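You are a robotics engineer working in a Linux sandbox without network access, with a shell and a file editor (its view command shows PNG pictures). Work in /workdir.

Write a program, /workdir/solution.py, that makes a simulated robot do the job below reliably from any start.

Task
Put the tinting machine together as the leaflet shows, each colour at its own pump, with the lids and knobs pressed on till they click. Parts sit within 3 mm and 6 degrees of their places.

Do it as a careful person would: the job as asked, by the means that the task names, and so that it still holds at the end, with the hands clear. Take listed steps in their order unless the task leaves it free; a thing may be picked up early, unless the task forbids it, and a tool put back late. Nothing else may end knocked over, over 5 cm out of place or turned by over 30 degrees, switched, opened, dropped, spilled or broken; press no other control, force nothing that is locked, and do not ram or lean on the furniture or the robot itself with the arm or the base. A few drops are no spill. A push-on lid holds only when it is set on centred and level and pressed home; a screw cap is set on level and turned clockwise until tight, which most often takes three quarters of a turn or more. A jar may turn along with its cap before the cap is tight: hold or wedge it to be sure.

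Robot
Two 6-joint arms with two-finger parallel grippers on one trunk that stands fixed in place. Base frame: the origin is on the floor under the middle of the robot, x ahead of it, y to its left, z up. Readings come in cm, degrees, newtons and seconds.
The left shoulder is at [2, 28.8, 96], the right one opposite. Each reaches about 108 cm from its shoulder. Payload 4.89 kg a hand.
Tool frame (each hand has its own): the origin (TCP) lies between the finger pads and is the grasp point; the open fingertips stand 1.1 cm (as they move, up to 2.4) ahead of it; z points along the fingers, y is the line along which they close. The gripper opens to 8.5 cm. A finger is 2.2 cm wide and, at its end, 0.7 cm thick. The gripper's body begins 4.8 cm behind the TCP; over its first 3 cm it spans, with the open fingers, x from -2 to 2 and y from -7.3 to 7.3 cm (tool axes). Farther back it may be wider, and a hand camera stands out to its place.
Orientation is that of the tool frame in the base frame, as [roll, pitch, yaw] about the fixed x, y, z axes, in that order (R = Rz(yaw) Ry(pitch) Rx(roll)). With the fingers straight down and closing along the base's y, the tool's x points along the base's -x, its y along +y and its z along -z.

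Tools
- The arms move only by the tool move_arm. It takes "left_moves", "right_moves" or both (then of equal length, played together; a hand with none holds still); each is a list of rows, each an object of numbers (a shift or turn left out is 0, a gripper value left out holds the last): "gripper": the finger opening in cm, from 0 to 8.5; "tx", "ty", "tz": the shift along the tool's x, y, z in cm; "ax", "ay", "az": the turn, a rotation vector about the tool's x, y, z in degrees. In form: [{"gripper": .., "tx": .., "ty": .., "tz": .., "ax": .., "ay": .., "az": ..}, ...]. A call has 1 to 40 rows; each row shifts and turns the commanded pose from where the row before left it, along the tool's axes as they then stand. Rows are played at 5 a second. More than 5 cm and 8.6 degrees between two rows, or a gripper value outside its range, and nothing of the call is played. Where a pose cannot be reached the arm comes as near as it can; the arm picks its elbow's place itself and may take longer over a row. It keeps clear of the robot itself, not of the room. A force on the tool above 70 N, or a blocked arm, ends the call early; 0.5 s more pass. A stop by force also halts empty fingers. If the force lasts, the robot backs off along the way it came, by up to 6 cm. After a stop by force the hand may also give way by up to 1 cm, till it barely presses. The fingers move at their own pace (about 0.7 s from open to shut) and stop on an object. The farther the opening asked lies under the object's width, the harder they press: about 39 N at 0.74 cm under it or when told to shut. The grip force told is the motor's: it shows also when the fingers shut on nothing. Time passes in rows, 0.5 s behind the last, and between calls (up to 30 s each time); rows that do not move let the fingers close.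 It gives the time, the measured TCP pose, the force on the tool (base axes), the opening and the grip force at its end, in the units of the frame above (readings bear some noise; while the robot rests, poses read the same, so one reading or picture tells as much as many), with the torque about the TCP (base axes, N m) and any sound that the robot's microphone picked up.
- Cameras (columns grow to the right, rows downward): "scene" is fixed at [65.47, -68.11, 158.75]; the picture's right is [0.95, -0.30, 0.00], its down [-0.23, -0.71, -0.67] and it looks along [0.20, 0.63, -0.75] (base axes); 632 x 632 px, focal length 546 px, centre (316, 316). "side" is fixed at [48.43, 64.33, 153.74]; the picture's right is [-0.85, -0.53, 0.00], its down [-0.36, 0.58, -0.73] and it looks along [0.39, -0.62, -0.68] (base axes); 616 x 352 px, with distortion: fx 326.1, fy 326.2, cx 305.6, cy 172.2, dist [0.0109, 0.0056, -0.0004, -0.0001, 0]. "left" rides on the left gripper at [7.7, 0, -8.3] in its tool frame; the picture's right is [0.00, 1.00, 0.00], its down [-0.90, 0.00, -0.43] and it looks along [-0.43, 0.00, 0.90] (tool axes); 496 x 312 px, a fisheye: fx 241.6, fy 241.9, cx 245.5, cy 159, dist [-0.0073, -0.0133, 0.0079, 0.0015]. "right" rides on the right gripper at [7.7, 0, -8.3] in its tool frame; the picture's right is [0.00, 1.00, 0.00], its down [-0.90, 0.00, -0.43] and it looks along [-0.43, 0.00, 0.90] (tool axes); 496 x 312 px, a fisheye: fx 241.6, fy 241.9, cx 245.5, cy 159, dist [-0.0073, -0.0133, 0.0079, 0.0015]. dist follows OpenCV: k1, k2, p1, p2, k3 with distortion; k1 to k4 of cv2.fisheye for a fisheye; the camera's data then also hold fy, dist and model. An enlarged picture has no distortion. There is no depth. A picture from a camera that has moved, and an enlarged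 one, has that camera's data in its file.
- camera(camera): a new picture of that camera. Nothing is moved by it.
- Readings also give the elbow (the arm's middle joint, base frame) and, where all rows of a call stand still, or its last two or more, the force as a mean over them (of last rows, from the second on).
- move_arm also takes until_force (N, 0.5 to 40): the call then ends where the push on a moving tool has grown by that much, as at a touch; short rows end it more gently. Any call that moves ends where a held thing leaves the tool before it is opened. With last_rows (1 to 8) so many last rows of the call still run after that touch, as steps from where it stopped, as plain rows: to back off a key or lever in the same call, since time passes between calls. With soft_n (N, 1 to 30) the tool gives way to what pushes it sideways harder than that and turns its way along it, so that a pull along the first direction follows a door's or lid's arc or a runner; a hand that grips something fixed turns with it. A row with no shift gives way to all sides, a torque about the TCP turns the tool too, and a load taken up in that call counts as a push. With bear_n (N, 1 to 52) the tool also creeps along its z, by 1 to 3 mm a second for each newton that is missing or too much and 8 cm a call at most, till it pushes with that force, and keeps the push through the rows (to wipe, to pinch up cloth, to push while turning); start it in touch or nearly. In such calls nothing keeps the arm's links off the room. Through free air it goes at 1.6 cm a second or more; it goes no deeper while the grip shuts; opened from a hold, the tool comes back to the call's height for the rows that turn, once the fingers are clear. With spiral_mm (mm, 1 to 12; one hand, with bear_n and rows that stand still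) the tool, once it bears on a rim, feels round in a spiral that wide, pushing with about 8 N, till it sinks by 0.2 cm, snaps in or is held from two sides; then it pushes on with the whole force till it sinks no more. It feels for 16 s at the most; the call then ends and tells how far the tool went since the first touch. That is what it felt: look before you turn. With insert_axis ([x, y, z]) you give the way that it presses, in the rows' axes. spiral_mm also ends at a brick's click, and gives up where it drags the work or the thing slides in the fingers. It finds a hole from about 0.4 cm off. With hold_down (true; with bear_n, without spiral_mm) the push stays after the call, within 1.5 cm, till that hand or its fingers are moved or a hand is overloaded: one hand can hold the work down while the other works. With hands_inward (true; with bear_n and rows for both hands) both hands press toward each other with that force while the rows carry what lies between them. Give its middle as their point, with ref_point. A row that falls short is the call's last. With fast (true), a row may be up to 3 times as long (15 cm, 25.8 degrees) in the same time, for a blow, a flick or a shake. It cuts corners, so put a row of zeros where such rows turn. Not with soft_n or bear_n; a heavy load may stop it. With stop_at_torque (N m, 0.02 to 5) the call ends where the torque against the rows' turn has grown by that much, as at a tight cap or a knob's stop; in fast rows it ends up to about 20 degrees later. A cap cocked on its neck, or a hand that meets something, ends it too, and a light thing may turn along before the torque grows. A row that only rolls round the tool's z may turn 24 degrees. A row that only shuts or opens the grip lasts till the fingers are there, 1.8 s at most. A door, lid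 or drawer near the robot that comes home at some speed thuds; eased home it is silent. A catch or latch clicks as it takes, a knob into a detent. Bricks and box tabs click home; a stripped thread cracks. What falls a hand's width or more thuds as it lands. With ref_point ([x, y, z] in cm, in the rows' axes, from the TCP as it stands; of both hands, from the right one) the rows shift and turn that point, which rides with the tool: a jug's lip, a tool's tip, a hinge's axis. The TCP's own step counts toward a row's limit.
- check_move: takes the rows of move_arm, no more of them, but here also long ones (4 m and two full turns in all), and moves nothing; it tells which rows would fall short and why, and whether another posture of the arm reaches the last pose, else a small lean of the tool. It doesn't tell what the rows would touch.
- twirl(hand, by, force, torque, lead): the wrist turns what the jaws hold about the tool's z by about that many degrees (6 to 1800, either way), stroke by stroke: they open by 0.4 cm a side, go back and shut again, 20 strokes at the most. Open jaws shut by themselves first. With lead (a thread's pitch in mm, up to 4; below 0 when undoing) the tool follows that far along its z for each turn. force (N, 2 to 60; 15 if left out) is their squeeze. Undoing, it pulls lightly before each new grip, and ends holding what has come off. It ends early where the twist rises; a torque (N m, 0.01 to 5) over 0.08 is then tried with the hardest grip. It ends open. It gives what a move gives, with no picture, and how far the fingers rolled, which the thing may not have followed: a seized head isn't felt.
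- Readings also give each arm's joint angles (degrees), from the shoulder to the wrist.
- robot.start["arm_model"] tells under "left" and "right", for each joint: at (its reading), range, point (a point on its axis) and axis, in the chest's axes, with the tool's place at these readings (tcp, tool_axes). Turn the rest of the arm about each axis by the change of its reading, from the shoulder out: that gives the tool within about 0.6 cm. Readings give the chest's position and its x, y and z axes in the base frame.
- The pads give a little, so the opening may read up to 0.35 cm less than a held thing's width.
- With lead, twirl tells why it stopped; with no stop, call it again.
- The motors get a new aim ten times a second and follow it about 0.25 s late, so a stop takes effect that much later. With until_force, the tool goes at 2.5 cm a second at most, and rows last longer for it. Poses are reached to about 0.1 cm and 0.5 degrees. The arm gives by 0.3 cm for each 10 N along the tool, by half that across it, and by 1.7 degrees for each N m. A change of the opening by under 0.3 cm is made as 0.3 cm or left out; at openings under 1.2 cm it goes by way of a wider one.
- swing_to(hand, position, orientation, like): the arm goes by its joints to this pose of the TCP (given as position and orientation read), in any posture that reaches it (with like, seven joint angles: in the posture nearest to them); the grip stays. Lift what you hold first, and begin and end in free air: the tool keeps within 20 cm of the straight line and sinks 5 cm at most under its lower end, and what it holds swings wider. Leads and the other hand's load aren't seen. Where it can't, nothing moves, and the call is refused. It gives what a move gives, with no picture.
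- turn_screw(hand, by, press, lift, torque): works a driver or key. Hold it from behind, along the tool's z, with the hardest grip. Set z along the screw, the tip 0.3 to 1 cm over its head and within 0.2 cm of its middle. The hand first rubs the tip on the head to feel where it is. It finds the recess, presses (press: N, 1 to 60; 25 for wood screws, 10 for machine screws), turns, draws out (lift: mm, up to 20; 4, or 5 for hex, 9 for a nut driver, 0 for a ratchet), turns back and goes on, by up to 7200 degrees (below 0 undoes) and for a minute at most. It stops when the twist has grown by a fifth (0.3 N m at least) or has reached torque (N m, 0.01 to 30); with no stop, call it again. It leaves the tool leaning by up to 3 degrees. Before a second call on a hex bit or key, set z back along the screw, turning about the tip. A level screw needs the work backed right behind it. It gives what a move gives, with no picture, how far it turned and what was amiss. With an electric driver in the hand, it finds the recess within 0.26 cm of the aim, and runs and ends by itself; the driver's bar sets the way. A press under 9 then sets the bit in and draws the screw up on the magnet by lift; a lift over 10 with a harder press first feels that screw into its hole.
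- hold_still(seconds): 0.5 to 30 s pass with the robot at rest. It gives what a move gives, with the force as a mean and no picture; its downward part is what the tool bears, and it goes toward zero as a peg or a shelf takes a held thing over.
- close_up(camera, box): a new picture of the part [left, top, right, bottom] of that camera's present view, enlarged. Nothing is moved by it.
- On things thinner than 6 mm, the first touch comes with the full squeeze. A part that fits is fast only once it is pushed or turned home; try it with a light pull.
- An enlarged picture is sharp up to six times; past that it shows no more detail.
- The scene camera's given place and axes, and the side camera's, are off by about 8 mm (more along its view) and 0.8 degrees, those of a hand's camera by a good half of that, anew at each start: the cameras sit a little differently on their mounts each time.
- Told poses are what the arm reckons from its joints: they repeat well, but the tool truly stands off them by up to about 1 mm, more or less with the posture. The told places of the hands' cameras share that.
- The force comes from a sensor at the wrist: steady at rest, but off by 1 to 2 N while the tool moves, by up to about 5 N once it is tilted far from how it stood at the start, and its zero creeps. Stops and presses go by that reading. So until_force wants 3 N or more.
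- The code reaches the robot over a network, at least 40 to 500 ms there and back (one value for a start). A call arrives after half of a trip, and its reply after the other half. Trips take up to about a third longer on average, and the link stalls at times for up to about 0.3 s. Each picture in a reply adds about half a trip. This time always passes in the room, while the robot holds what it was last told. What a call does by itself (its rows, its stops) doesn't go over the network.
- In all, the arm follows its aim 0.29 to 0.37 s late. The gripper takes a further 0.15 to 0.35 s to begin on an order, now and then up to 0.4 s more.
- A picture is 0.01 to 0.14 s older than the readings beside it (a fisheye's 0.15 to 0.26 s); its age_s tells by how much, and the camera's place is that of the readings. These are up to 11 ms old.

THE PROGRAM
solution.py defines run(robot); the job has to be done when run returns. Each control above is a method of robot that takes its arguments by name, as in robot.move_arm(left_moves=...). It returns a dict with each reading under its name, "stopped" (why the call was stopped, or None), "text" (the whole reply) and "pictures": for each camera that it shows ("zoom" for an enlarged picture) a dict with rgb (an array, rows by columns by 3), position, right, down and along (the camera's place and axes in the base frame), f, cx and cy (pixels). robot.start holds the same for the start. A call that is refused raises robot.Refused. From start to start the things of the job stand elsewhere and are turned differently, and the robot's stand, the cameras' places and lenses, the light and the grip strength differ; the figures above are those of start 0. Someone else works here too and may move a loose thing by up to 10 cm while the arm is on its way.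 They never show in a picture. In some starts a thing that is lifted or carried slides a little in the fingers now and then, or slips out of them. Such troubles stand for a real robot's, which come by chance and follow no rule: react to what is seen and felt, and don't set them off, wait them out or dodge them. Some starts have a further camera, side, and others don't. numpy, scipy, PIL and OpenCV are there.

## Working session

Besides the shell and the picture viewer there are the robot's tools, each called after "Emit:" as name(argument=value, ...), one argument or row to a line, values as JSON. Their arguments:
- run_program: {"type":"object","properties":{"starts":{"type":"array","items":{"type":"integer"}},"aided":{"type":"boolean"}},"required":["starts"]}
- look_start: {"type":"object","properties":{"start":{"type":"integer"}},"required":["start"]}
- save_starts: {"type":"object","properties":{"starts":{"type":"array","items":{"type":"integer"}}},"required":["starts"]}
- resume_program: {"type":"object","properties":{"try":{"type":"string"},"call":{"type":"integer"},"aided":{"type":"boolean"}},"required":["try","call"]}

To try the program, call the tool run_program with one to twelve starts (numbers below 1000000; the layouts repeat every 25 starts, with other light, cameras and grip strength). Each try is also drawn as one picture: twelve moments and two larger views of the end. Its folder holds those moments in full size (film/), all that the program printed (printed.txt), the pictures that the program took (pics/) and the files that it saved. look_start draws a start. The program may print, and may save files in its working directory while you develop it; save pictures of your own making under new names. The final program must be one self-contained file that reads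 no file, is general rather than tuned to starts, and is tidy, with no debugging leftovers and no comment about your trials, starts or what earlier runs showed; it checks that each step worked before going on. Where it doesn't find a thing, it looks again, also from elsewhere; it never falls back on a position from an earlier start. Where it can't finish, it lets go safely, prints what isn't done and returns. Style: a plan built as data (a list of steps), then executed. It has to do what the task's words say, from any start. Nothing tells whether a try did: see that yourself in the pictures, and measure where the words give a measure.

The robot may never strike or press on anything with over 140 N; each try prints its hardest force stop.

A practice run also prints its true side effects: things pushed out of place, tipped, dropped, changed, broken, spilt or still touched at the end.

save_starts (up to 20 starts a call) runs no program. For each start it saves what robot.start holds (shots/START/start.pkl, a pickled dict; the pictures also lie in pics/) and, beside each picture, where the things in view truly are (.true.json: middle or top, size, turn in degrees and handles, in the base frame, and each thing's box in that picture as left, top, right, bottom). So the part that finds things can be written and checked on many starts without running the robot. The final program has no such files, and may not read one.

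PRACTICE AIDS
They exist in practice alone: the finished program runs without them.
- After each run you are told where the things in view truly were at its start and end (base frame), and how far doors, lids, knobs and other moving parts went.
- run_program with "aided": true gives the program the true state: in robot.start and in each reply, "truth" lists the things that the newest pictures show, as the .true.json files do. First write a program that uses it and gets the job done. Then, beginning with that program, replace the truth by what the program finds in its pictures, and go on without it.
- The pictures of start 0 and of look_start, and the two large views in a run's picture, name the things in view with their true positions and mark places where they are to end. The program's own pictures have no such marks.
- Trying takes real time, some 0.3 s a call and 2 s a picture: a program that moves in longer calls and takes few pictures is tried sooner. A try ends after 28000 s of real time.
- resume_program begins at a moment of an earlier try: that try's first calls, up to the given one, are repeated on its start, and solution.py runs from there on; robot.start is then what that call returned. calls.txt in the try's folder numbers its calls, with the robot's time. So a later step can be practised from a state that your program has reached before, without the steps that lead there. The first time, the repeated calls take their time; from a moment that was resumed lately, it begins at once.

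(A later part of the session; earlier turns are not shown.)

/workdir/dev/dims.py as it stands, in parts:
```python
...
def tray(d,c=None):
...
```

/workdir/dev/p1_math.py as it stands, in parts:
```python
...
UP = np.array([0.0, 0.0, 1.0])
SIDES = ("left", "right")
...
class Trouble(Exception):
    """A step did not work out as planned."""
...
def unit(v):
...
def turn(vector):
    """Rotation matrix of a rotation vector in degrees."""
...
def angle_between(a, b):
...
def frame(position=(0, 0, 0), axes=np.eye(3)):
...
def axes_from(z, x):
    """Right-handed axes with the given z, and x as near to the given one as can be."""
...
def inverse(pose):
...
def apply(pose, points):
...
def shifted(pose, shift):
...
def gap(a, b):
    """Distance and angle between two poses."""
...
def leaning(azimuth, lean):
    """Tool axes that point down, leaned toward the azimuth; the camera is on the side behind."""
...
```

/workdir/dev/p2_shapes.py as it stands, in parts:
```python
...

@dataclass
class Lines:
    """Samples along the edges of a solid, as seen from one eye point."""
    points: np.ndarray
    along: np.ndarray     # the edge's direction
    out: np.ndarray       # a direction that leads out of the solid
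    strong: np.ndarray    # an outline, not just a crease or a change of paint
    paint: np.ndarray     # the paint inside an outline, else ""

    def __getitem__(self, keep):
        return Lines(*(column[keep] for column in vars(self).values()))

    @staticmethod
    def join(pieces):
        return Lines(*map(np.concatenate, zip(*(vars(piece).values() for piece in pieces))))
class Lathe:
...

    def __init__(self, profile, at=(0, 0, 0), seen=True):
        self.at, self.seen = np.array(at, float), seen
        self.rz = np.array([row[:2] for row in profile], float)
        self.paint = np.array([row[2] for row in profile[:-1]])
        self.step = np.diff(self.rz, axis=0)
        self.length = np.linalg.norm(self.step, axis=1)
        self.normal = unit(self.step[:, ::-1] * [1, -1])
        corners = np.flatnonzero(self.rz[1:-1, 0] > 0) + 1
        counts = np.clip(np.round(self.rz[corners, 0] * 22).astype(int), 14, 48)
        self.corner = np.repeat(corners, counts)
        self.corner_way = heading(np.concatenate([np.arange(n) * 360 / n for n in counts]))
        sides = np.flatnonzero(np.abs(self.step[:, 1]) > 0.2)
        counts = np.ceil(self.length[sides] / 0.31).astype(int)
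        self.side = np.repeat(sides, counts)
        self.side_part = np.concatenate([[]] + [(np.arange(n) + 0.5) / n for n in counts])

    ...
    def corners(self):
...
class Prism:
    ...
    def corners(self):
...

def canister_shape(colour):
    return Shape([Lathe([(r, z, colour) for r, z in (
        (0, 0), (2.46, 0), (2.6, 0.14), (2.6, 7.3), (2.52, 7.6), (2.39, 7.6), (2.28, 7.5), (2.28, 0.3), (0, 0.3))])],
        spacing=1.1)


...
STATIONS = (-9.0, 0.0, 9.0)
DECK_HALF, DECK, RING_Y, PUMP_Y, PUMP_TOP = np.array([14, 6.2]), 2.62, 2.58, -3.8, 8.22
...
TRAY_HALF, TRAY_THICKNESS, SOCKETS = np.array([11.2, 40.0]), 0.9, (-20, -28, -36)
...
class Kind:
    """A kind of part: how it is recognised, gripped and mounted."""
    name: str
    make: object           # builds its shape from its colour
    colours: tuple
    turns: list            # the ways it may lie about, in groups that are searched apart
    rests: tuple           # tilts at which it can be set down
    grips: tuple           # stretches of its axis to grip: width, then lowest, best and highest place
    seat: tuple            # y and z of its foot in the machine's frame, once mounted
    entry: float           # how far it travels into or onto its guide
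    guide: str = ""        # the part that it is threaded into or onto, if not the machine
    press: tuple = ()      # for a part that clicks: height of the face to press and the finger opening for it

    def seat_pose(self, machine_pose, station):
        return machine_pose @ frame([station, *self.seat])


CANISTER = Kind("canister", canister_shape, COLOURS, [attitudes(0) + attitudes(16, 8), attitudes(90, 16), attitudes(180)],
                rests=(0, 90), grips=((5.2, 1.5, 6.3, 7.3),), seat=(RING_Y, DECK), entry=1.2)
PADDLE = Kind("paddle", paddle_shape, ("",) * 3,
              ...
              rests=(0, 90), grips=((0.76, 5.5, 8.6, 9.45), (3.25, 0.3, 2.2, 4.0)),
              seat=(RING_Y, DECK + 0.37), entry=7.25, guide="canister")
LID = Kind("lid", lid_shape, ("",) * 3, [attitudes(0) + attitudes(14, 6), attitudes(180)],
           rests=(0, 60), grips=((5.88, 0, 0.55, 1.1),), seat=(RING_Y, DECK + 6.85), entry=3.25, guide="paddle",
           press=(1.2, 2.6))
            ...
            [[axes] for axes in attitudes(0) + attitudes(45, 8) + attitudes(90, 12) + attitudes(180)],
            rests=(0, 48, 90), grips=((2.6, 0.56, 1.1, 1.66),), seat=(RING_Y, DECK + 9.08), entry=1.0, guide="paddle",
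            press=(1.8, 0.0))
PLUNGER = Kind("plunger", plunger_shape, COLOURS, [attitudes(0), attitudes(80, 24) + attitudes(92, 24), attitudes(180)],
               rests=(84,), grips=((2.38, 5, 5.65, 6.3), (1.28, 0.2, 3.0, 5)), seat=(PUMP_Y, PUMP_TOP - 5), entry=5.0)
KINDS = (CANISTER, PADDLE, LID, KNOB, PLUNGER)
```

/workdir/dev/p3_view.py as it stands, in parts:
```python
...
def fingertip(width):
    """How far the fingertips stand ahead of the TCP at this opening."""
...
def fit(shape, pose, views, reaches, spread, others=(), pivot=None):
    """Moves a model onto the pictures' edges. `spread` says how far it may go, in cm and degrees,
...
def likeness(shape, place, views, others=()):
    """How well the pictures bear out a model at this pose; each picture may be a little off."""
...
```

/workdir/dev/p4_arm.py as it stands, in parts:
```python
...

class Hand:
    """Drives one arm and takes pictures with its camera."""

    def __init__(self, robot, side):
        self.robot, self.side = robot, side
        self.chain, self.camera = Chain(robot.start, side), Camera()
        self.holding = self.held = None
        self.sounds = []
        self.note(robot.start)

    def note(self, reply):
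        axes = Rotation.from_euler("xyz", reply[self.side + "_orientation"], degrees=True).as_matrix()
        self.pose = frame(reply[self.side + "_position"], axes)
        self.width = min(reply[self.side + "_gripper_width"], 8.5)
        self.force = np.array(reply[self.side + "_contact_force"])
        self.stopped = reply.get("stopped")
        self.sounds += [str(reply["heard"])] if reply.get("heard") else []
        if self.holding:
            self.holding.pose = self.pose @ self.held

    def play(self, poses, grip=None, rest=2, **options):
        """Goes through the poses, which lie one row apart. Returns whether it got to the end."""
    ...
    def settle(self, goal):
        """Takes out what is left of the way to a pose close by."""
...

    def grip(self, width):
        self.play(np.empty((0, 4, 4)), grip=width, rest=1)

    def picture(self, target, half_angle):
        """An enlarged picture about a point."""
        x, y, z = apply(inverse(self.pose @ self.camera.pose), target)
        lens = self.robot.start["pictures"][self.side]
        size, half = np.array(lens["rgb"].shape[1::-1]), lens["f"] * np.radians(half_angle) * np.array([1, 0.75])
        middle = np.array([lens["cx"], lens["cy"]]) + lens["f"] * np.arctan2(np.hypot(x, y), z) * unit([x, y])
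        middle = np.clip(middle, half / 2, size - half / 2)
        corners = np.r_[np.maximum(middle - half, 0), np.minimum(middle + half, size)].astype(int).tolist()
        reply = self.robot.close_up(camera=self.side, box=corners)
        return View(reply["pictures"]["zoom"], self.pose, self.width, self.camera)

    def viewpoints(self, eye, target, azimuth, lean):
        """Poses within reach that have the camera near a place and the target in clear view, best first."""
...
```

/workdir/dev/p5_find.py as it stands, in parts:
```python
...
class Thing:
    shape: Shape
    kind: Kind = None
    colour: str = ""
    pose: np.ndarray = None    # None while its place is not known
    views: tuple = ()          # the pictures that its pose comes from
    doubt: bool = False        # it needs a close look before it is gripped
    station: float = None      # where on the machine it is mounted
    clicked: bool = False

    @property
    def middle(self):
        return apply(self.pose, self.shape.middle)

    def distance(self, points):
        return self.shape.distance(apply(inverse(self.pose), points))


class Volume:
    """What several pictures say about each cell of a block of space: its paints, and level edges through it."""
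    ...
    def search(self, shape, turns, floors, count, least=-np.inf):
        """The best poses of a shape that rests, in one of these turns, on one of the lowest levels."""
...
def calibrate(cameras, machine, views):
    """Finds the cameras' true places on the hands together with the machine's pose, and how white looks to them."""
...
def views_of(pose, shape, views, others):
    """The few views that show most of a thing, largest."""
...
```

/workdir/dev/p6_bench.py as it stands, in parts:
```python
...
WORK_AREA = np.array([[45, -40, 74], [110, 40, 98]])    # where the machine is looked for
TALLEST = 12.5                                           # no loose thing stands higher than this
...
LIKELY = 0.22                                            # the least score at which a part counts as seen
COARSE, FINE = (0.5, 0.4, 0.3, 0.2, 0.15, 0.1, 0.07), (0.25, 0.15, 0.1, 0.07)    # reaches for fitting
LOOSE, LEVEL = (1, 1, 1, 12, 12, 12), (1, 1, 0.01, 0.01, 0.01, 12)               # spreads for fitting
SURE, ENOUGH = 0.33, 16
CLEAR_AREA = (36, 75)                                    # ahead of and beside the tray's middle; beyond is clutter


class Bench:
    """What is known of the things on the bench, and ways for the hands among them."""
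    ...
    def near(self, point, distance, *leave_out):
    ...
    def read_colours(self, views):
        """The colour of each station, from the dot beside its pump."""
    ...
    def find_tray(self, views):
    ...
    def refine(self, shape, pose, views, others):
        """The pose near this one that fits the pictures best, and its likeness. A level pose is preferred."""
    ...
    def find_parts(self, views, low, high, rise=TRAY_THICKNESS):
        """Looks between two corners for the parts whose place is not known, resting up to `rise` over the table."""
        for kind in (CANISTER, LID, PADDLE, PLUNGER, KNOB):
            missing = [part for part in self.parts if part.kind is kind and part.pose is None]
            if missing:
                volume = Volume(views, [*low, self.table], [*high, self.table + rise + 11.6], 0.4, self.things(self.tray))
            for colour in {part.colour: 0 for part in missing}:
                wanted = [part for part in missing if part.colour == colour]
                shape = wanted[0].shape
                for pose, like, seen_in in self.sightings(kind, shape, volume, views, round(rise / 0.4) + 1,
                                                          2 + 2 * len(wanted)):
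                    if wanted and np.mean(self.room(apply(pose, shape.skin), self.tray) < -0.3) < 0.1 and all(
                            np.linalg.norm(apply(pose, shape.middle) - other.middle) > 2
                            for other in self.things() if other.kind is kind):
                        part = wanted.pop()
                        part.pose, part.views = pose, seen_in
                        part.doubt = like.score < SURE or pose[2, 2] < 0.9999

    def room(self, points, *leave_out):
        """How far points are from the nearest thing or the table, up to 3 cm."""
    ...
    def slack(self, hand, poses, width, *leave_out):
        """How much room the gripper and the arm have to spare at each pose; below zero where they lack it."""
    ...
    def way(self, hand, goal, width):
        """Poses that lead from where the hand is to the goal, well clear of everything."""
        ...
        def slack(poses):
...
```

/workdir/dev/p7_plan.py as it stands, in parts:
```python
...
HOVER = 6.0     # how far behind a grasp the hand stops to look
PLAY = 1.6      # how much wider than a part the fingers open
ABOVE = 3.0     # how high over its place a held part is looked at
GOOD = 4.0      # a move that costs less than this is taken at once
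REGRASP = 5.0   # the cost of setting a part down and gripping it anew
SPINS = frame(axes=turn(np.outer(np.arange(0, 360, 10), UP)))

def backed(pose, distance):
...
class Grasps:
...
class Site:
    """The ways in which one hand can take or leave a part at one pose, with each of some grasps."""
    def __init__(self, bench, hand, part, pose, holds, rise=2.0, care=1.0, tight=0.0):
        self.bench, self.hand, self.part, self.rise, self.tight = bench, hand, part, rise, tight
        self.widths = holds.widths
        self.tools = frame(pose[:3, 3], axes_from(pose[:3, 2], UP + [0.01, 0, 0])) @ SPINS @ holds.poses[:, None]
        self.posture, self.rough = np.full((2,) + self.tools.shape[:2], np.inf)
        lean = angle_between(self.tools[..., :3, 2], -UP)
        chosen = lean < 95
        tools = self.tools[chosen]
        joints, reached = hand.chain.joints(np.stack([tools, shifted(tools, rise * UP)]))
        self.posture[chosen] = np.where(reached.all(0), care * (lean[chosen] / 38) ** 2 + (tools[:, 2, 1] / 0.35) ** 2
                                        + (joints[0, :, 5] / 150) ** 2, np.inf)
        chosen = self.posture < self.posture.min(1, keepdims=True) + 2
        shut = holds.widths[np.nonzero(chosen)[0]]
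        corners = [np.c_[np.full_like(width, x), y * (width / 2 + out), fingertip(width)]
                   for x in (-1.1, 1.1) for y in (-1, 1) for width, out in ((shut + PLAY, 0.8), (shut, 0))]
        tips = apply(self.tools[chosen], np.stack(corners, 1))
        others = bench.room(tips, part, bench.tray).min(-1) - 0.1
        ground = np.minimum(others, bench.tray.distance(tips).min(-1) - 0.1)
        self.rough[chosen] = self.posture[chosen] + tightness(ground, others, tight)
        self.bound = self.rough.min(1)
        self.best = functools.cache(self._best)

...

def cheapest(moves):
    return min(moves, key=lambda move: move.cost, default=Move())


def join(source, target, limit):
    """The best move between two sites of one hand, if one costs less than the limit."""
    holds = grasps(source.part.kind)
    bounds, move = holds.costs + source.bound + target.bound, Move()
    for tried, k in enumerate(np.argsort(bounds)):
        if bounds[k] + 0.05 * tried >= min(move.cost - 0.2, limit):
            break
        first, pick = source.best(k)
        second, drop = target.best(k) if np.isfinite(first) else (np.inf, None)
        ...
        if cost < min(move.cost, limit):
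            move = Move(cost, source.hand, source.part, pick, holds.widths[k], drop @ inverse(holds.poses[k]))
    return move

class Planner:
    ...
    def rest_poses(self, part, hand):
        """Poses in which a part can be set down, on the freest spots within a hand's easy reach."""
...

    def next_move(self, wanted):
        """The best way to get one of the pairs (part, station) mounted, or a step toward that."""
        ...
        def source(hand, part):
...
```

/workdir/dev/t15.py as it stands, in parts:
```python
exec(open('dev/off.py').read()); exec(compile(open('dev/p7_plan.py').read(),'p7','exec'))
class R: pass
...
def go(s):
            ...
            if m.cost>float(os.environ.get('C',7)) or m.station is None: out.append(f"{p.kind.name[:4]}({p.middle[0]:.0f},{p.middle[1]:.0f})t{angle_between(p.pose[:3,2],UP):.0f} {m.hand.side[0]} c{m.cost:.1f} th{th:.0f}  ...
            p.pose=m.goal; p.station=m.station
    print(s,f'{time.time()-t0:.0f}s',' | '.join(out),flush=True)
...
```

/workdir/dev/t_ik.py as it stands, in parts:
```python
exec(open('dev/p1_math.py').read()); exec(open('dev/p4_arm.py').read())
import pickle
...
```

```bash
cd /workdir
python - <<'E'
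s=open('dev/p7_plan.py').read()
old=s[s.index("@dataclass\nclass Move"):s.index("def cheapest")]
new='''@dataclass
class Move:
    """Taking a part with one hand and leaving it elsewhere."""
    cost: float = np.inf
    hand: Hand = None
    part: Thing = None
    width: float = None
    pick: np.ndarray = None    # the tool's pose where it takes the part
    drop: np.ndarray = None    # and where it leaves it
    goal: np.ndarray = None    # the part's pose there
    station: float = None      # None if it is only set down


'''
s=s.replace(old,new)
s=s.replace("Move(cost, source.hand, source.part, pick, holds.widths[k], drop @ inverse(holds.poses[k]))","Move(cost, source.hand, source.part, holds.widths[k], pick, drop, target.pose)")
s=s.replace("        self.widths = holds.widths\n","        self.pose, self.widths = pose, holds.widths\n")
s=s.replace('''    def next_move(self, wanted):''','''    def leave(self, hand, poses, rise=2.0):
        """The best of some poses to leave the held part at, and the tool's pose for that."""
        hold = Grasps(inverse(hand.held)[None], np.array([hand.width]), np.zeros(1))
        options = [(*Site(self.bench, hand, hand.holding, pose, hold, rise, tight=0.35).best(0), pose) for pose in poses]
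        cost, tool, pose = min(options, key=lambda row: row[0], default=(np.inf, None, None))
        if np.isinf(cost):
            raise Trouble("it sits badly in the hand")
        return pose, tool

    def pressing(self, hand, part):
        """A pose of the tool that has the lower edge of its fingertips across the middle of a part's top."""
        height, opening = part.kind.press
        axes = leaning(0, np.arange(10, 51, 10))
        holds = Grasps(frame(height * UP - axes @ [1.1, 0, fingertip(opening)], axes), np.full(5, opening), np.zeros(5))
        site = Site(self.bench, hand, part, part.pose, holds)
        return min(map(site.best, range(5)), key=lambda row: row[0])

    def next_move(self, wanted):''')
open('dev/p7_plan.py','w').write(s)

s=open('dev/p2_shapes.py').read()
s=s.replace('''    guide: str = ""  ''','''    short: float           # it is in once it has no farther than this to go
    guide: str = ""  ''')
s=s.replace("entry=1.2)","entry=1.2, short=0.5)").replace("entry=7.25,","entry=7.25, short=2.5,").replace("entry=3.25,","entry=3.25, short=0.5,").replace("entry=1.0,","entry=1.0, short=0.55,").replace("entry=5.0)","entry=5.0, short=1.5)")
open('dev/p2_shapes.py','w').write(s)

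s=open('dev/p5_find.py').read()
s=s.replace('''    clicked: bool = False
''','''    clicked: bool = False
    done: bool = False         # it has been seen in its seat
''')
open('dev/p5_find.py','w').write(s)

s=open('dev/p4_arm.py').read()
s=s.replace('''        self.holding = self.held = None
''','''        self.holding = self.held = self.held_width = None
''')
s=s.replace('''    def grip(self, width):
        self.play(np.empty((0, 4, 4)), grip=width, rest=1)
''','''    def feel(self, goal, force, step=0.15):
        """Goes straight to a pose until something is in the way. Returns whether it got there."""
        arrived = self.slide(goal, step, until_force=force)
        if self.lost():
            raise Trouble("the part slipped out")
        return arrived

    def grip(self, width):
        self.play(np.empty((0, 4, 4)), grip=width, rest=1)

    def take(self, part, width):
        """Shuts the fingers on a part, which centres it between them."""
        self.grip(max(width - 1, 0))
        if not -0.4 < self.width - width < 0.35:
            self.grip(width + PLAY)
            raise Trouble("the fingers missed the part")
        pose = inverse(self.pose) @ part.pose
        grip = pose[:3, 3] + pose[:3, 2] * np.dot(np.array([0, 0, 1.5]) - pose[:3, 3], pose[:3, 2])
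        axes = axes_from(pose[:3, 2] * [1, 0, 1], pose[:3, 0])
        self.held = frame(grip * [1, 0, 1] - axes @ apply(inverse(pose), grip), axes)
        self.holding, self.held_width = part, self.width

    def let_go(self):
        self.holding = None
        self.grip(self.held_width + PLAY)

    def lost(self):
        return bool(self.holding) and self.width < self.held_width - 0.45

    def tool_for(self, goal, tool):
        """The pose nearest to `tool` that has the held part's axis and foot as in `goal`."""
        now = tool @ self.held
        swing = turn(unit(np.cross(now[:3, 2], goal[:3, 2])) * angle_between(now[:3, 2], goal[:3, 2]))
        return frame(goal[:3, 3], swing @ now[:3, :3]) @ inverse(self.held)
''')
s=s.replace('''class Hand:
''','''PLAY = 1.6    # how much wider than a part the fingers open


class Hand:
''')
open('dev/p4_arm.py','w').write(s)
s=open('dev/p7_plan.py').read()
s=s.replace("PLAY = 1.6      # how much wider than a part the fingers open\n","")
open('dev/p7_plan.py','w').write(s)

s=open('dev/p6_bench.py').read()
s=s.replace('''                        part.doubt = like.score < SURE or pose[2, 2] < 0.9999
''','''                        part.doubt = like.score < SURE or not self.stands_on_tray(part)

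    def stands_on_tray(self, part):
        foot = apply(inverse(self.tray.pose), part.shape.corners[part.shape.corners[:, 2] < 0.2] @ part.pose[:3, :3].T
                     + part.pose[:3, 3])
        return part.pose[2, 2] > 0.9999 and np.all(np.abs(foot) < [*TRAY_HALF, 0.25])

    def forget_absent(self, views):
        """Forgets the places of the loose parts that these pictures should show and do not."""
        for part in self.things(self.machine, self.tray):
            others = self.near(part.middle, 12, part, self.tray)
            seen_in = views_of(part.pose, part.shape, views, others)
            if part.station is None and len(seen_in) > 1:
                if self.refine(part.shape, part.pose, seen_in, others)[1].score < LIKELY:
                    part.pose = None

    def mounted(self, name, station):
        return next((part for part in self.parts if part.kind.name == name and part.station == station), None)

    def move_machine(self, pose):
        """Takes a new place and heading for the machine, and for what is mounted on it."""
        pose = frame([*pose[:2, 3], self.machine.pose[2, 3]], axes_from(UP, pose[:3, 0]))
        change = pose @ inverse(self.machine.pose)
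        for thing in self.things(self.tray):
            if thing is self.machine or thing.station is not None:
                thing.pose = change @ thing.pose
''')
open('dev/p6_bench.py','w').write(s)
E
cat > dev/p8_job.py <<'E'


# ------------------------------------------------------------------ the job

class Job:
    def __init__(self, robot):
        self.hands = [Hand(robot, side) for side in SIDES]
        self.bench = Bench()
        self.planner = Planner(self.bench, self.hands)
        self.scans = 0

    # -------------------------------------------------------------- getting about

    def park(self, hand):
        """Draws a hand back to its own side, out of the other's way."""
        rest = frame(hand.chain.base * [1, 1.25, 1] + [34, 0, 20], leaning(0, 0))
        if gap(hand.pose, rest)[0] > 2:
            hand.play(self.bench.way(hand, rest, hand.width), rest=0)

    def travel(self, hand, goal, width=None):
        for other in self.hands:
            if other is not hand:
                self.park(other)
        if not hand.play(self.bench.way(hand, goal, hand.width if width is None else width), grip=width) or hand.lost():
            raise Trouble("the hand was stopped on its way, or lost its hold")

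    def look(self, hand, eye, target, half_angle=32, azimuth=0, lean=0):
        """Takes the empty hand's camera to a place, or as near as it gets, for a picture of the target."""
        for pose in hand.viewpoints(np.array(eye, float), target, azimuth, lean)[:200]:
            if self.bench.slack(hand, pose[None], 8.5)[0] > 1.0:
                self.travel(hand, pose, 8.5)
                return hand.picture(target, half_angle)
        raise Trouble("no place to look from")

    def nearest_hand(self, point):
        return min(self.hands, key=lambda hand: np.linalg.norm(hand.chain.base - point))

    # -------------------------------------------------------------- finding the things

    def find_machine(self):
        """Looks for the machine from high above, from one place after another."""
        machine, (low, high) = self.bench.machine, WORK_AREA
        x, z = (low[0] + high[0]) / 2, high[2] + 24
        for y in (-4, 18, -24):
            target = np.array([x, y, low[2] + 8])
            view = self.look(self.nearest_hand(target), [x - 15, y, z], target, 36)
            turns = turn(np.outer(np.arange(0, 360, 8), UP))
            _, pose = Volume([view], low, high, 1.0).search(machine.shape, turns, 12, 1)[0]
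            pose = fit(machine.shape, pose, [view], (1.2, 1, 0.8, 0.6, 0.4, 0.3, 0.2, 0.1), [3, 3, 3, 1, 1, 8])
            if likeness(machine.shape, pose, [view]).edges > 0.35:
                return frame(pose[:3, 3], axes_from(UP, pose[:3, 0]))
        raise Trouble("the machine was not found")

    def scan(self, hand):
        """Pictures of a hand's half of the bench, from other places each time."""
        middle = (self.bench.machine if self.bench.tray.pose is None else self.bench.tray).pose[:3, 3]
        side, stagger = np.sign(hand.chain.base[1]), self.scans * 3.7 % 10
        rows = zip(side * (np.arange(5, 56, 10) - stagger), itertools.cycle(((-14, 0), (-3, 7))))
        return [self.look(hand, middle + [eye, y, 32], middle + [aim, y, 1]) for y, (eye, aim) in rows]

    def survey(self):
        """Finds the machine, calibrates the cameras on it, and finds the tray and the parts."""
        bench, machine = self.bench, self.bench.machine
        machine.pose = self.find_machine()
        bench.floor = machine.pose[2, 3] + TALLEST
        centre, close, wide = apply(machine.pose, UP), [], []
        for hand in reversed(self.hands):
            side = np.sign(hand.chain.base[1])
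            close += [self.look(hand, centre + offset, centre, 34, azimuth, lean) for offset, azimuth, lean in (
                ([-4, 12 * side, 24], -60 * side, 5), ([-3, 3 * side, 25], 0, -10), ([-20, 0, 20], 0, 32),
                ([-7, -9 * side, 24], 45 * side, 10))]
            wide += self.scan(hand)
        calibrate([hand.camera for hand in self.hands], machine, close)
        if likeness(machine.shape, machine.pose, close).edges < 0.35:
            raise Trouble("the pictures of the machine do not agree")
        bench.read_colours(close)
        bench.find_tray(close + wide)
        bench.find_parts(close + wide, *bench.tray.pose[:2, 3] + PARTS_AREA)
        if any(part.pose is None for part in bench.parts):
            self.search_everywhere()
        bench.floor = bench.table

    def search_everywhere(self):
        self.scans += 1
        views = [view for hand in self.hands for view in self.scan(hand)]
        self.bench.forget_absent(views)
        self.bench.find_parts(views, *self.bench.tray.pose[:2, 3] + PARTS_AREA, rise=ON_DECK)

    def search_near(self, point, radius):
        """Looks again at the parts within so many cm of a point."""
        bench, hand = self.bench, self.nearest_hand(point)
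        target, height = np.r_[point[:2], max(point[2], bench.table + 2)], 17 + radius * 0.6
        views = [self.look(hand, target + offset, target, min(13 + 1.5 * radius, 35))
                 for offset in ([-14, -9, height], [-3, 0, height + 2], [-14, 9, height])]
        bench.forget_absent(views)
        bench.find_parts(views, point[:2] - radius - 5, point[:2] + radius + 5, rise=ON_DECK)

    def locate(self, part):
        """Looks for a part around the place where it was last, in ever wider circles."""
        point, part.pose = None if part.pose is None else part.middle, None
        for radius in (3, 13) if point is not None else ():
            self.search_near(point, radius)
            if part.pose is not None:
                break
        else:
            self.search_everywhere()
        if part.pose is None:
            raise Trouble(f"a {part.kind.name} was not found")
        part.doubt = np.linalg.norm(part.views[0].pose[:3, 3] - part.middle) > 32 and part.doubt and point is None

    # -------------------------------------------------------------- measuring

    def sight_part(self, hand, part):
        """Corrects a part's pose by a last look before it is gripped. Returns how well it was seen."""
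        view, others = hand.picture(part.middle, 26), self.bench.near(part.middle, 12, part, self.bench.tray)
        spread = LEVEL if self.bench.stands_on_tray(part) else (0.12, 0.12, 0.12, 1.5, 1.5, 3)
        pose = fit(part.shape, part.pose, [view], COARSE[1:], spread, others)
        like = likeness(part.shape, pose, [view], others)
        if like.score > LIKELY:
            part.pose = pose
        return like

    def sight_hold(self, hand, view):
        """Corrects how the part sits in the hand, where it may have slid or swung. Returns how well it was seen."""
        part, found = hand.holding, []
        axis = part.pose[:3, 2]
        pinch = apply(hand.pose, [0, 0, fingertip(hand.width) - 0.7])
        pivot = frame(part.pose[:3, 3] + axis * np.dot(pinch - part.pose[:3, 3], axis),
                      axes_from(axis, np.cross(hand.pose[:3, 1], axis)))
        for slide, swing in itertools.product((0, -0.6, 0.6, -1.3), (0, -9, 9, -20, 20)):
            start = pivot @ frame(slide * UP, turn([0, swing, 0]))
            pose = fit(part.shape, start @ inverse(pivot) @ part.pose, [view], COARSE[2:], HELD, pivot=start)
            like = likeness(part.shape, pose, [view])
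            found.append((like.evidence * (1.15 if slide == swing == 0 else 1), like, pose))
        _, like, pose = max(found, key=lambda row: row[0])
        if like.score > LIKELY:
            part.pose, hand.held = pose, inverse(hand.pose) @ pose
        return like

    def sight_seat(self, view, part, station):
        """The pose that a part has in its seat, as this picture shows the machine and the part's guide."""
        bench, machine = self.bench, self.bench.machine
        others = bench.near(machine.middle, 15, machine, bench.tray)
        pose = fit(machine.shape, machine.pose, [view], COARSE, (0.5, 0.5, 0.1, 0.15, 0.15, 2), others)
        if likeness(machine.shape, pose, [view], others).edges < 0.25:
            raise Trouble("the machine is not where it was")
        bench.move_machine(pose)
        seat, guide = part.kind.seat_pose(pose, station), bench.mounted(part.kind.guide, station)
        if guide:
            place = fit(guide.shape, shifted(guide.pose, UP * (pose[2, 3] - machine.pose[2, 3])), [view], FINE,
                        (0.1, 0.1, 0.03, 0.3, 0.3, 4), bench.near(guide.middle, 15, guide, bench.tray))
            seat[:2, 3] = apply(place, guide.shape.height * UP)[:2]
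        return frame(seat[:3, 3])

    def sight_mounted(self, part, views):
        """Whether pictures show a part in its seat."""
        others = self.bench.near(part.middle, 15, part, self.bench.tray)
        pose = fit(part.shape, part.pose, views, COARSE[1:], (0.12, 0.12, 0.5, 2, 2, 10), others)
        offset = pose[:3, 3] - part.pose[:3, 3]
        return likeness(part.shape, pose, views, others), offset, angle_between(pose[:3, 2], UP)

    # -------------------------------------------------------------- handling

    def choose(self, kind):
        """The next move toward mounting a part of this kind, for a part whose pose is sure."""
        bench = self.bench
        for _ in range(5):
            loose = [part for part in bench.parts if part.kind is kind and part.station is None]
            wanted = [(part, station) for part in loose for station, colour in zip(STATIONS, bench.colours)
                      if part.pose is not None and part.colour in ("", colour) and not bench.mounted(kind.name, station)]
            unsure = next((part for part in loose if part.pose is None or part.doubt), None)
            if unsure is None:
                return self.planner.next_move(wanted)
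            self.locate(unsure)
        raise Trouble(f"no clear sight of a {kind.name}")

    def pick(self, move):
        hand, part = move.hand, move.part
        grasp = inverse(part.pose) @ move.pick
        self.travel(hand, backed(move.pick, HOVER), move.width + PLAY)
        part.doubt = True
        if self.sight_part(hand, part).score < LIKELY:
            raise Trouble("the part is not where it was")
        goal = part.pose @ grasp
        hand.settle(backed(goal, HOVER))
        if not (hand.feel(backed(goal, 1), 6, 0.5) and hand.feel(goal, 6)):
            if gap(hand.pose, goal)[0] > 0.4:
                raise Trouble("something is in the fingers' way")
            hand.slide(backed(hand.pose, 0.12))
        hand.take(part, move.width)
        self.lift(hand)

    def lift(self, hand):
        """Raises the held part straight up till it is clear of everything."""
        rises = np.arange(2, 11.0)
        points = apply(hand.holding.pose, hand.holding.shape.skin) + rises[:, None, None] * UP
        clear = self.bench.room(points, hand.holding).min(1) > 0.3
        hand.feel(shifted(hand.pose, rises[np.argmax(clear)] * UP), 25, 0.5)

    def line_up(self, hand, station, tool):
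        """Holds the part over its seat and looks at both. Returns the tool's pose that seats it."""
        part = hand.holding
        rise = part.kind.entry + ABOVE
        for _ in range(3):
            seat = part.kind.seat_pose(self.bench.machine.pose, station)
            self.travel(hand, shifted(hand.tool_for(seat, tool), rise * UP))
            view = hand.picture(seat[:3, 3] + (rise - 0.5) * UP, 36)
            if self.sight_hold(hand, view).score < LIKELY:
                raise Trouble("the part is not seen in the hand")
            seat = self.sight_seat(view, part, station)
            tool = hand.tool_for(seat, tool)
            if self.bench.slack(hand, np.array([tool, shifted(tool, rise * UP)]), hand.width, part).min() < -0.35:
                tool = self.planner.leave(hand, [seat], rise)[1]
            elif gap(hand.pose, tool)[1] < 6:
                return tool
        raise Trouble("the part keeps moving in the hand")

    def thread(self, hand, tool, search):
        """Lowers the held part toward its seat, feeling round for the way in if asked. Returns how far it falls short."""
        entry = hand.holding.kind.entry
        hand.slide(shifted(tool, (entry + ABOVE) * UP), 1.0)
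        hand.slide(shifted(tool, (entry + 0.5) * UP), 1.0)
        hand.settle(shifted(tool, (entry + 0.5) * UP))
        entered = hand.feel(shifted(tool, max(entry - 1.3, 0.4) * UP), 5)
        if not entered and search:
            hand.play(np.empty((0, 4, 4)), bear_n=9, spiral_mm=4, insert_axis=(-hand.pose[2, :3]).tolist())
            tool, entered = shifted(hand.pose, (tool[2, 3] - hand.pose[2, 3]) * UP), True
        if entered and hand.feel(shifted(tool, 0.4 * UP), 10, 0.4):
            hand.feel(shifted(tool, -0.35 * UP), 6)
        return hand.pose[2, 3] - tool[2, 3]

    def insert(self, move):
        hand, part, tool = move.hand, move.part, move.drop
        hand.sounds.clear()
        for attempt in range(4):
            tool = self.line_up(hand, move.station, tool)
            if self.thread(hand, tool, search=attempt > 0) < part.kind.short or "snap" in str(hand.sounds):
                break
            hand.feel(shifted(hand.pose, (tool[2, 3] + part.kind.entry + ABOVE - hand.pose[2, 3]) * UP), 25, 0.5)
        else:
            raise Trouble("the part does not go in")
        hand.let_go()
        seat = part.kind.seat_pose(self.bench.machine.pose, move.station)
        part.pose, part.station = frame(seat[:3, 3], axes_from(UP, part.pose[:3, 0])), move.station
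        part.clicked = "snap" in str(hand.sounds)
        hand.slide(backed(hand.pose, HOVER), 1.0)

    def set_down(self, hand, goal, tool):
        part, tool = hand.holding, hand.tool_for(goal, tool)
        self.travel(hand, shifted(tool, 2.5 * UP))
        hand.feel(shifted(tool, -0.8 * UP), 4)
        hand.let_go()
        part.doubt = True
        hand.slide(backed(hand.pose, HOVER), 1.0)

    def press(self, hand, part):
        """Presses a part home with the fingertips, until it clicks."""
        for force in (36, 50):
            cost, tool = self.planner.pressing(hand, part)
            if np.isinf(cost):
                raise Trouble("no room to press")
            self.travel(hand, shifted(tool, 2.5 * UP), part.kind.press[1])
            hand.sounds.clear()
            hand.settle(shifted(tool, 1.0 * UP))
            hand.feel(shifted(tool, -0.4 * UP), 4)
            give = unit(-UP - tool[:3, 2] * tool[2, 2])
            if force <= 40:
                hand.feel(shifted(hand.pose, 1.6 * give), force)
            else:
                hand.play(np.empty((0, 4, 4)), rest=10, bear_n=force)
            part.clicked = "snap" in str(hand.sounds)
            hand.slide(shifted(tool, 3 * UP), 1.0)
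            if part.clicked:
                hand.slide(backed(tool, HOVER), 1.0, grip=6)
                return
        raise Trouble("it does not click")

    def check(self, hand, part):
        """Makes sure that a mounted part is in its seat, with a second look if the first leaves doubt."""
        views = [hand.picture(part.middle, 30)]
        for offset in (None, [-14, 9, 15], [-12, -9, 17]):
            if offset:
                views = views[1:] + [self.look(hand, part.middle + offset, part.middle, 20)]
            like, offset, tilt = self.sight_mounted(part, views)
            if like.edges > 0.3 and np.linalg.norm(offset) < 0.35 and tilt < 5:
                part.done = True
                return
        part.station, part.doubt = None, True
        raise Trouble("it is not in its seat")

    def mount(self, kind, count):
        """Goes on until so many parts of a kind are mounted."""
        parts = [part for part in self.bench.parts if part.kind is kind]
        for _ in range(6):
            if sum(part.done for part in parts) >= count:
                return
            part = next((part for part in parts if part.station is not None and not part.done), None)
            hand = part and self.nearest_hand(part.middle)
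            if part is None:
                move = self.choose(kind)
                hand, part = move.hand, move.part
                self.pick(move)
                if move.station is None:
                    self.set_down(hand, move.goal, move.drop)
                    continue
                self.insert(move)
            if kind.press and not part.clicked:
                self.press(hand, part)
            self.check(hand, part)
        raise Trouble("no grip was found that mounts it")

    def free_hands(self):
        """After a trouble: sets down what is held, or looks for what was lost, and backs away."""
        for hand in self.hands:
            hand.play(np.empty((0, 4, 4)))
            part = hand.holding
            if hand.lost():
                hand.holding, part.doubt = None, True
                part.pose = shifted(part.pose, (self.bench.table + 3 - part.middle[2]) * UP)
            elif part:
                self.lift(hand)
                self.set_down(hand, *self.planner.leave(hand, self.planner.rest_poses(part, hand)))
            if self.bench.slack(hand, hand.pose[None], hand.width)[0] < 1:
                hand.feel(backed(hand.pose, 4), 25, 0.5)

    def withdraw(self):
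        for hand in self.hands:
            self.park(hand)


@dataclass
class Step:
    name: str
    action: object
    arguments: tuple = ()
    attempts: int = 6


PLAN = ([Step("survey the bench", Job.survey, attempts=3)]
        + [Step(f"mount {kind.name} {count} of 3", Job.mount, (kind, count)) for kind in KINDS for count in (1, 2, 3)]
        + [Step("take the hands away", Job.withdraw, attempts=2)])


def attempt(job, step, refused):
    """Carries out a step, freeing the hands and trying again after a trouble. Returns whether it is done."""
    for count in range(step.attempts):
        try:
            if count:
                job.free_hands()
            step.action(job, *step.arguments)
            return True
        except (Trouble, refused) as trouble:
            print(f"{step.name}: {trouble}")
    return False


def run(robot):
    job = Job(robot)
    for index, step in enumerate(PLAN):
        if not attempt(job, step, robot.Refused):
            attempt(job, Step("let go", Job.free_hands, attempts=2), robot.Refused)
            attempt(job, PLAN[-1], robot.Refused)
            print("Not done:", "; ".join(step.name for step in PLAN[index:]))
            return
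E
python - <<'E'
s=open('/workdir/dev/p6_bench.py').read()
s=s.replace('''SURE, ENOUGH = 0.33, 16
''','''SURE, ENOUGH = 0.33, 16
HELD = (0.3, 0.04, 0.5, 1, 6, 10)
ON_DECK = TRAY_THICKNESS + DECK + 1.2
PARTS_AREA = np.array([[-17, -56], [29, 54]])
''')
open('/workdir/dev/p6_bench.py','w').write(s)
s=open('/workdir/dev/t15.py').read()
s=s.replace("p.pose=m.goal;","p.pose=m.goal.copy();")
open('/workdir/dev/t15.py','w').write(s)
E
cat > dev/trace.py <<'E'


# ---- dev tracing
import pickle,time,traceback
np.set_printoptions(precision=2,suppress=True,linewidth=200)
LOG=[]; TXT=open('trace.txt','w'); JOB=[]; T0=time.time(); CLOCK=[0]; TRUTH=[None]; LAST=[None]
def say(*a): print(f'{CLOCK[0]:6.1f}',*a,file=TXT,flush=True)
def nm(p): return f'{p.colour} {p.kind.name}'.strip()
def err(p,pose=None):
    pose=p.pose if pose is None else pose
    if not TRUTH[0] or pose is None: return ''
    k=p.kind.name; c=apply(pose,p.shape.middle); tr=[x for x in TRUTH[0] if k in x['name'] and p.colour in x['name'] and not(k=='canister' and 'lid' in x['name'])]
    if not tr: return 'not in truth'
    x=min(tr,key=lambda x:np.linalg.norm(c-x['centre'])); return f"err {c-x['centre']} tilt {angle_between(pose[:3,2],UP):.1f}/{x['tilt']}"
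def lk(l): return f'e{l.edges:.2f} p{l.paint:.2f} ev{l.evidence:.0f}'
class Spy:
    def __init__(s,r): s.r=r
    def __getattr__(s,n):
        f=getattr(s.r,n)
        if n in('start','Refused'): return f
        def g(**k):
            rep=f(**k); LAST[0]=rep; CLOCK[0]=rep.get('clock',CLOCK[0])
            if n=='close_up': TRUTH[0]=rep.get('truth')
            if rep.get('stopped') or rep.get('heard'):
                h='left' if 'left_moves' in k else 'right'
                say('      ',n,{a:b for a,b in k.items() if 'moves' not in a},'STOP',str(rep.get('stopped'))[:70],'heard',rep.get('heard'),'F',rep.get(h+'_contact_force'),'at',rep.get(h+'_position'))
            return rep
        return g
_pic=Hand.picture
def _p(self,target,half):
    v=_pic(self,target,half); b=JOB[0].bench; v.n=len(LOG)
    LOG.append(dict(rgb=v.rgb,f=v.f,cx=v.centre[0]+.5,cy=v.centre[1]+.5,cam=self.side,tool=self.pose.copy(),width=self.width,tag=traceback.extract_stack()[-2].name,truth=TRUTH[0],
        things=[None if t.pose is None else t.pose.copy() for t in [b.machine,b.tray]+b.parts],stations=[p.station for p in b.parts],holding=self.holding and b.parts.index(self.holding),campose=self.camera.pose,white=self.camera.white)); return v
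Hand.picture=_p
def wrap(cls,name,before=None,after=None):
    f=getattr(cls,name)
    def g(self,*a,**k):
        m=before(self,*a,**k) if before else None
        r=f(self,*a,**k)
        if after: after(self,r,m,*a,**k)
        return r
    setattr(cls,name,g)
wrap(Job,'__init__',after=lambda s,r,m,*a:JOB.append(s))
wrap(Job,'survey',after=lambda s,r,m:say('survey M',s.bench.machine.pose[:3,3],'missing',[nm(p) for p in s.bench.parts if p.pose is None],'doubt',sum(p.doubt for p in s.bench.parts)))
wrap(Job,'locate',before=lambda s,p:say('  locate',nm(p),p.pose is not None and p.middle),after=lambda s,r,m,p:say('   located',p.middle,err(p),'pic',len(LOG)-1))
wrap(Job,'search_everywhere',before=lambda s:say('  SEARCH EVERYWHERE',[nm(p) for p in s.bench.parts if p.pose is None]))
def _pick(s,m):
    h=inverse(m.pick)@m.part.pose
    say('pick',nm(m.part),m.part.middle.round(1),f't{angle_between(m.part.pose[:3,2],UP):.0f}',m.hand.side,f'cost {m.cost:.1f} w{m.width} th{np.degrees(np.arctan2(-h[0,2],-h[2,2])):.0f} lean{angle_between(m.pick[:3,2],-UP):.0f} station',m.station)
wrap(Job,'pick',before=_pick)
wrap(Job,'sight_part',before=lambda s,h,p:p.middle,after=lambda s,r,m,h,p:say('   hover',lk(r),'moved',p.middle-m,err(p),'pic',len(LOG)-1))
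wrap(Hand,'take',after=lambda s,r,m,p,w:say('   width',s.width,'F',s.force))
wrap(Job,'sight_hold',before=lambda s,h,v:h.holding.pose.copy(),after=lambda s,r,m,h,v:say('   hold',lk(r),'foot moved',h.holding.pose[:3,3]-m[:3,3],f'swung {angle_between(m[:3,2],h.holding.pose[:3,2]):.1f}',err(h.holding),'pic',v.n))
wrap(Job,'sight_seat',before=lambda s,v,p,x:p.kind.seat_pose(s.bench.machine.pose,x),after=lambda s,r,m,v,p,x:say('   seat moved',r[:3,3]-m[:3,3]))
wrap(Job,'thread',after=lambda s,r,m,h,t,**k:say(f'   short {r:.2f}',k,'F',h.force,'lateral',(h.pose[:2,3]-t[:2,3])))
wrap(Job,'press',after=lambda s,r,m,h,p:say('   pressed'))
wrap(Job,'set_down',after=lambda s,r,m,h,g,t:say('   set down',g[:3,3],f't{angle_between(g[:3,2],UP):.0f}'))
wrap(Job,'sight_mounted',after=lambda s,r,m,p,vs:say('   mounted',lk(r[0]),'off',r[1],f'tilt {r[2]:.1f}',err(p),'pic',len(LOG)-1))
_run=run; _print=print; TROUBLES=[]
def print(*a,**k):
    if k: _print(*a,**k)
    else: say('TROUBLE',*a); TROUBLES.append(a)
def run(robot):
    try: _run(Spy(robot))
    except Exception: say(traceback.format_exc()); _print('CRASH',traceback.format_exc()[-300:])
    finally:
        pickle.dump(LOG,open('log.pkl','wb')); _print('done',sum(p.done for p in JOB[0].bench.parts),'troubles',len(TROUBLES),'pics',len(LOG),f'real {time.time()-T0:.0f}s cpu {time.process_time():.0f}s')
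E
cat > dev/mk.sh <<'E'
#!/bin/bash
# mk.sh [trace]: builds solution.py
cd /workdir/dev; cat p1_math.py p2_shapes.py p3_view.py p4_arm.py p5_find.py p6_bench.py p7_plan.py p8_job.py > ../solution.py
[ -n "$1" ] && cat trace.py >> ../solution.py
python -m py_compile ../solution.py && python -m pyflakes ../solution.py 2>/dev/null; wc -l ../solution.py
E
chmod +x dev/mk.sh; dev/mk.sh t
```

```text
1747 ../solution.py
```

Emit:
run_program(
  starts=[8,21],
  aided=true,
)

```text
start 8: the program ran to its end; ended at 762 s after 376 calls; force stops 0; side effects: none; picture: runs/013_start8/film.png
truly, at the start (base frame, cm): tinting machine middle [76.6, 2.0, 85.0], turned -90.0 degrees; red canister middle [83.3, 30.8, 84.7], turned 84.0 degrees; stirring paddle middle [87.1, -18.3, 85.7], turned 179.0 degrees; red plunger middle [66.1, -18.2, 84.2], turned -163.0 degrees; yellow canister middle [85.9, 40.4, 84.7], turned -29.0 degrees; stirring paddle middle [83.4, -26.0, 85.7], turned -45.0 degrees; yellow plunger middle [77.0, -36.8, 84.2], turned 173.0 degrees; blue canister middle [86.3, 21.5, 84.7], turned 54.0 degrees; stirring paddle middle [87.3, -37.8, 85.7], turned 11.0 degrees; blue plunger middle [66.3, 12.0, 84.2], turned -14.0 degrees; canister lid middle [71.8, 38.4, 81.6], turned -90.0 degrees; grey stirrer knob middle [72.2, -18.7, 81.8], turned 122.0 degrees; canister lid middle [71.8, 29.6, 81.6], turned -90.0 degrees; grey stirrer knob middle [72.7, -26.4, 81.8], turned -53.0 degrees; canister lid middle [67.6, 20.5, 81.6], turned -92.0 degrees; grey stirrer knob middle [68.1, -34.7, 81.8], turned 81.0 degrees
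truly, at the end (base frame, cm): tinting machine middle [76.6, 2.0, 85.0], turned -90.0 degrees; red canister middle [79.8, 11.0, 87.3], turned 83.0 degrees; stirring paddle middle [79.8, -6.9, 88.7], turned -171.0 degrees; red plunger middle [66.1, -18.2, 84.2], turned -163.0 degrees; yellow canister middle [79.8, 2.0, 87.3], turned -78.0 degrees; stirring paddle middle [79.8, 11.1, 88.7], turned -15.0 degrees; yellow plunger middle [77.0, -36.8, 84.2], turned 173.0 degrees; blue canister middle [79.8, -7.0, 87.3], turned 23.0 degrees; stirring paddle middle [79.8, 2.0, 88.7], turned 40.0 degrees; blue plunger middle [66.3, 12.0, 84.2], turned -14.0 degrees; canister lid middle [79.6, 35.7, 81.6], turned -80.0 degrees; grey stirrer knob middle [72.2, -18.7, 81.8], turned 122.0 degrees; canister lid middle [70.6, 28.2, 81.6], turned -90.0 degrees; grey stirrer knob middle [72.7, -26.4, 81.8], turned -53.0 degrees; canister lid middle [79.6, 23.1, 81.6], turned -41.0 degrees; grey stirrer knob middle [68.1, -34.7, 81.8], turned 81.0 degrees
done 6 troubles 7 pics 109 real 990s cpu 153s

start 21: the program ran to its end; ended at 527 s after 264 calls; force stops 0; side effects: none; picture: runs/013_start21/film.png
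truly, at the start (base frame, cm): tinting machine middle [71.6, -8.0, 85.0], turned -90.0 degrees; red canister middle [79.2, 13.3, 84.7], turned 77.0 degrees; stirring paddle middle [80.0, -26.1, 85.7], turned 66.0 degrees; red plunger middle [84.2, -17.2, 83.3], turned 41.0 degrees; yellow canister middle [74.7, 22.4, 84.7], turned -52.0 degrees; stirring paddle middle [61.5, -36.0, 85.7], turned 97.0 degrees; yellow plunger middle [71.1, -46.1, 84.2], turned 24.0 degrees; blue canister middle [84.2, 21.2, 84.8], turned 166.0 degrees; stirring paddle middle [82.4, -44.8, 85.7], turned 168.0 degrees; blue plunger middle [83.8, -9.5, 83.3], turned 177.0 degrees; canister lid middle [64.0, 33.2, 81.4], turned 23.0 degrees; grey stirrer knob middle [66.0, -29.9, 81.8], turned 145.0 degrees; canister lid middle [62.6, 18.5, 81.6], turned 3.0 degrees; grey stirrer knob middle [69.9, -38.8, 81.8], turned 116.0 degrees; canister lid middle [69.9, 11.3, 81.6], turned 178.0 degrees; grey stirrer knob middle [63.9, -46.9, 81.8], turned 26.0 degrees
truly, at the end (base frame, cm): tinting machine middle [71.6, -8.0, 85.0], turned -90.0 degrees; red canister middle [79.2, 13.3, 84.7], turned 77.0 degrees; stirring paddle middle [80.0, -26.1, 85.7], turned 66.0 degrees; red plunger middle [84.2, -17.2, 83.3], turned 41.0 degrees; yellow canister middle [74.7, 22.4, 84.7], turned -52.0 degrees; stirring paddle middle [61.5, -36.0, 85.7], turned 97.0 degrees; yellow plunger middle [71.1, -46.1, 84.2], turned 24.0 degrees; blue canister middle [84.2, 21.2, 84.8], turned 166.0 degrees; stirring paddle middle [82.4, -44.8, 85.7], turned 168.0 degrees; blue plunger middle [83.8, -9.5, 83.3], turned 177.0 degrees; canister lid middle [64.0, 33.2, 81.4], turned 23.0 degrees; grey stirrer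 knob middle [66.0, -29.9, 81.8], turned 145.0 degrees; canister lid middle [62.6, 18.5, 81.6], turned 3.0 degrees; grey stirrer knob middle [69.9, -38.8, 81.8], turned 116.0 degrees; canister lid middle [69.9, 11.3, 81.6], turned 178.0 degrees; grey stirrer knob middle [63.9, -46.9, 81.8], turned 26.0 degrees
done 0 troubles 7 pics 117 real 699s cpu 187s
```

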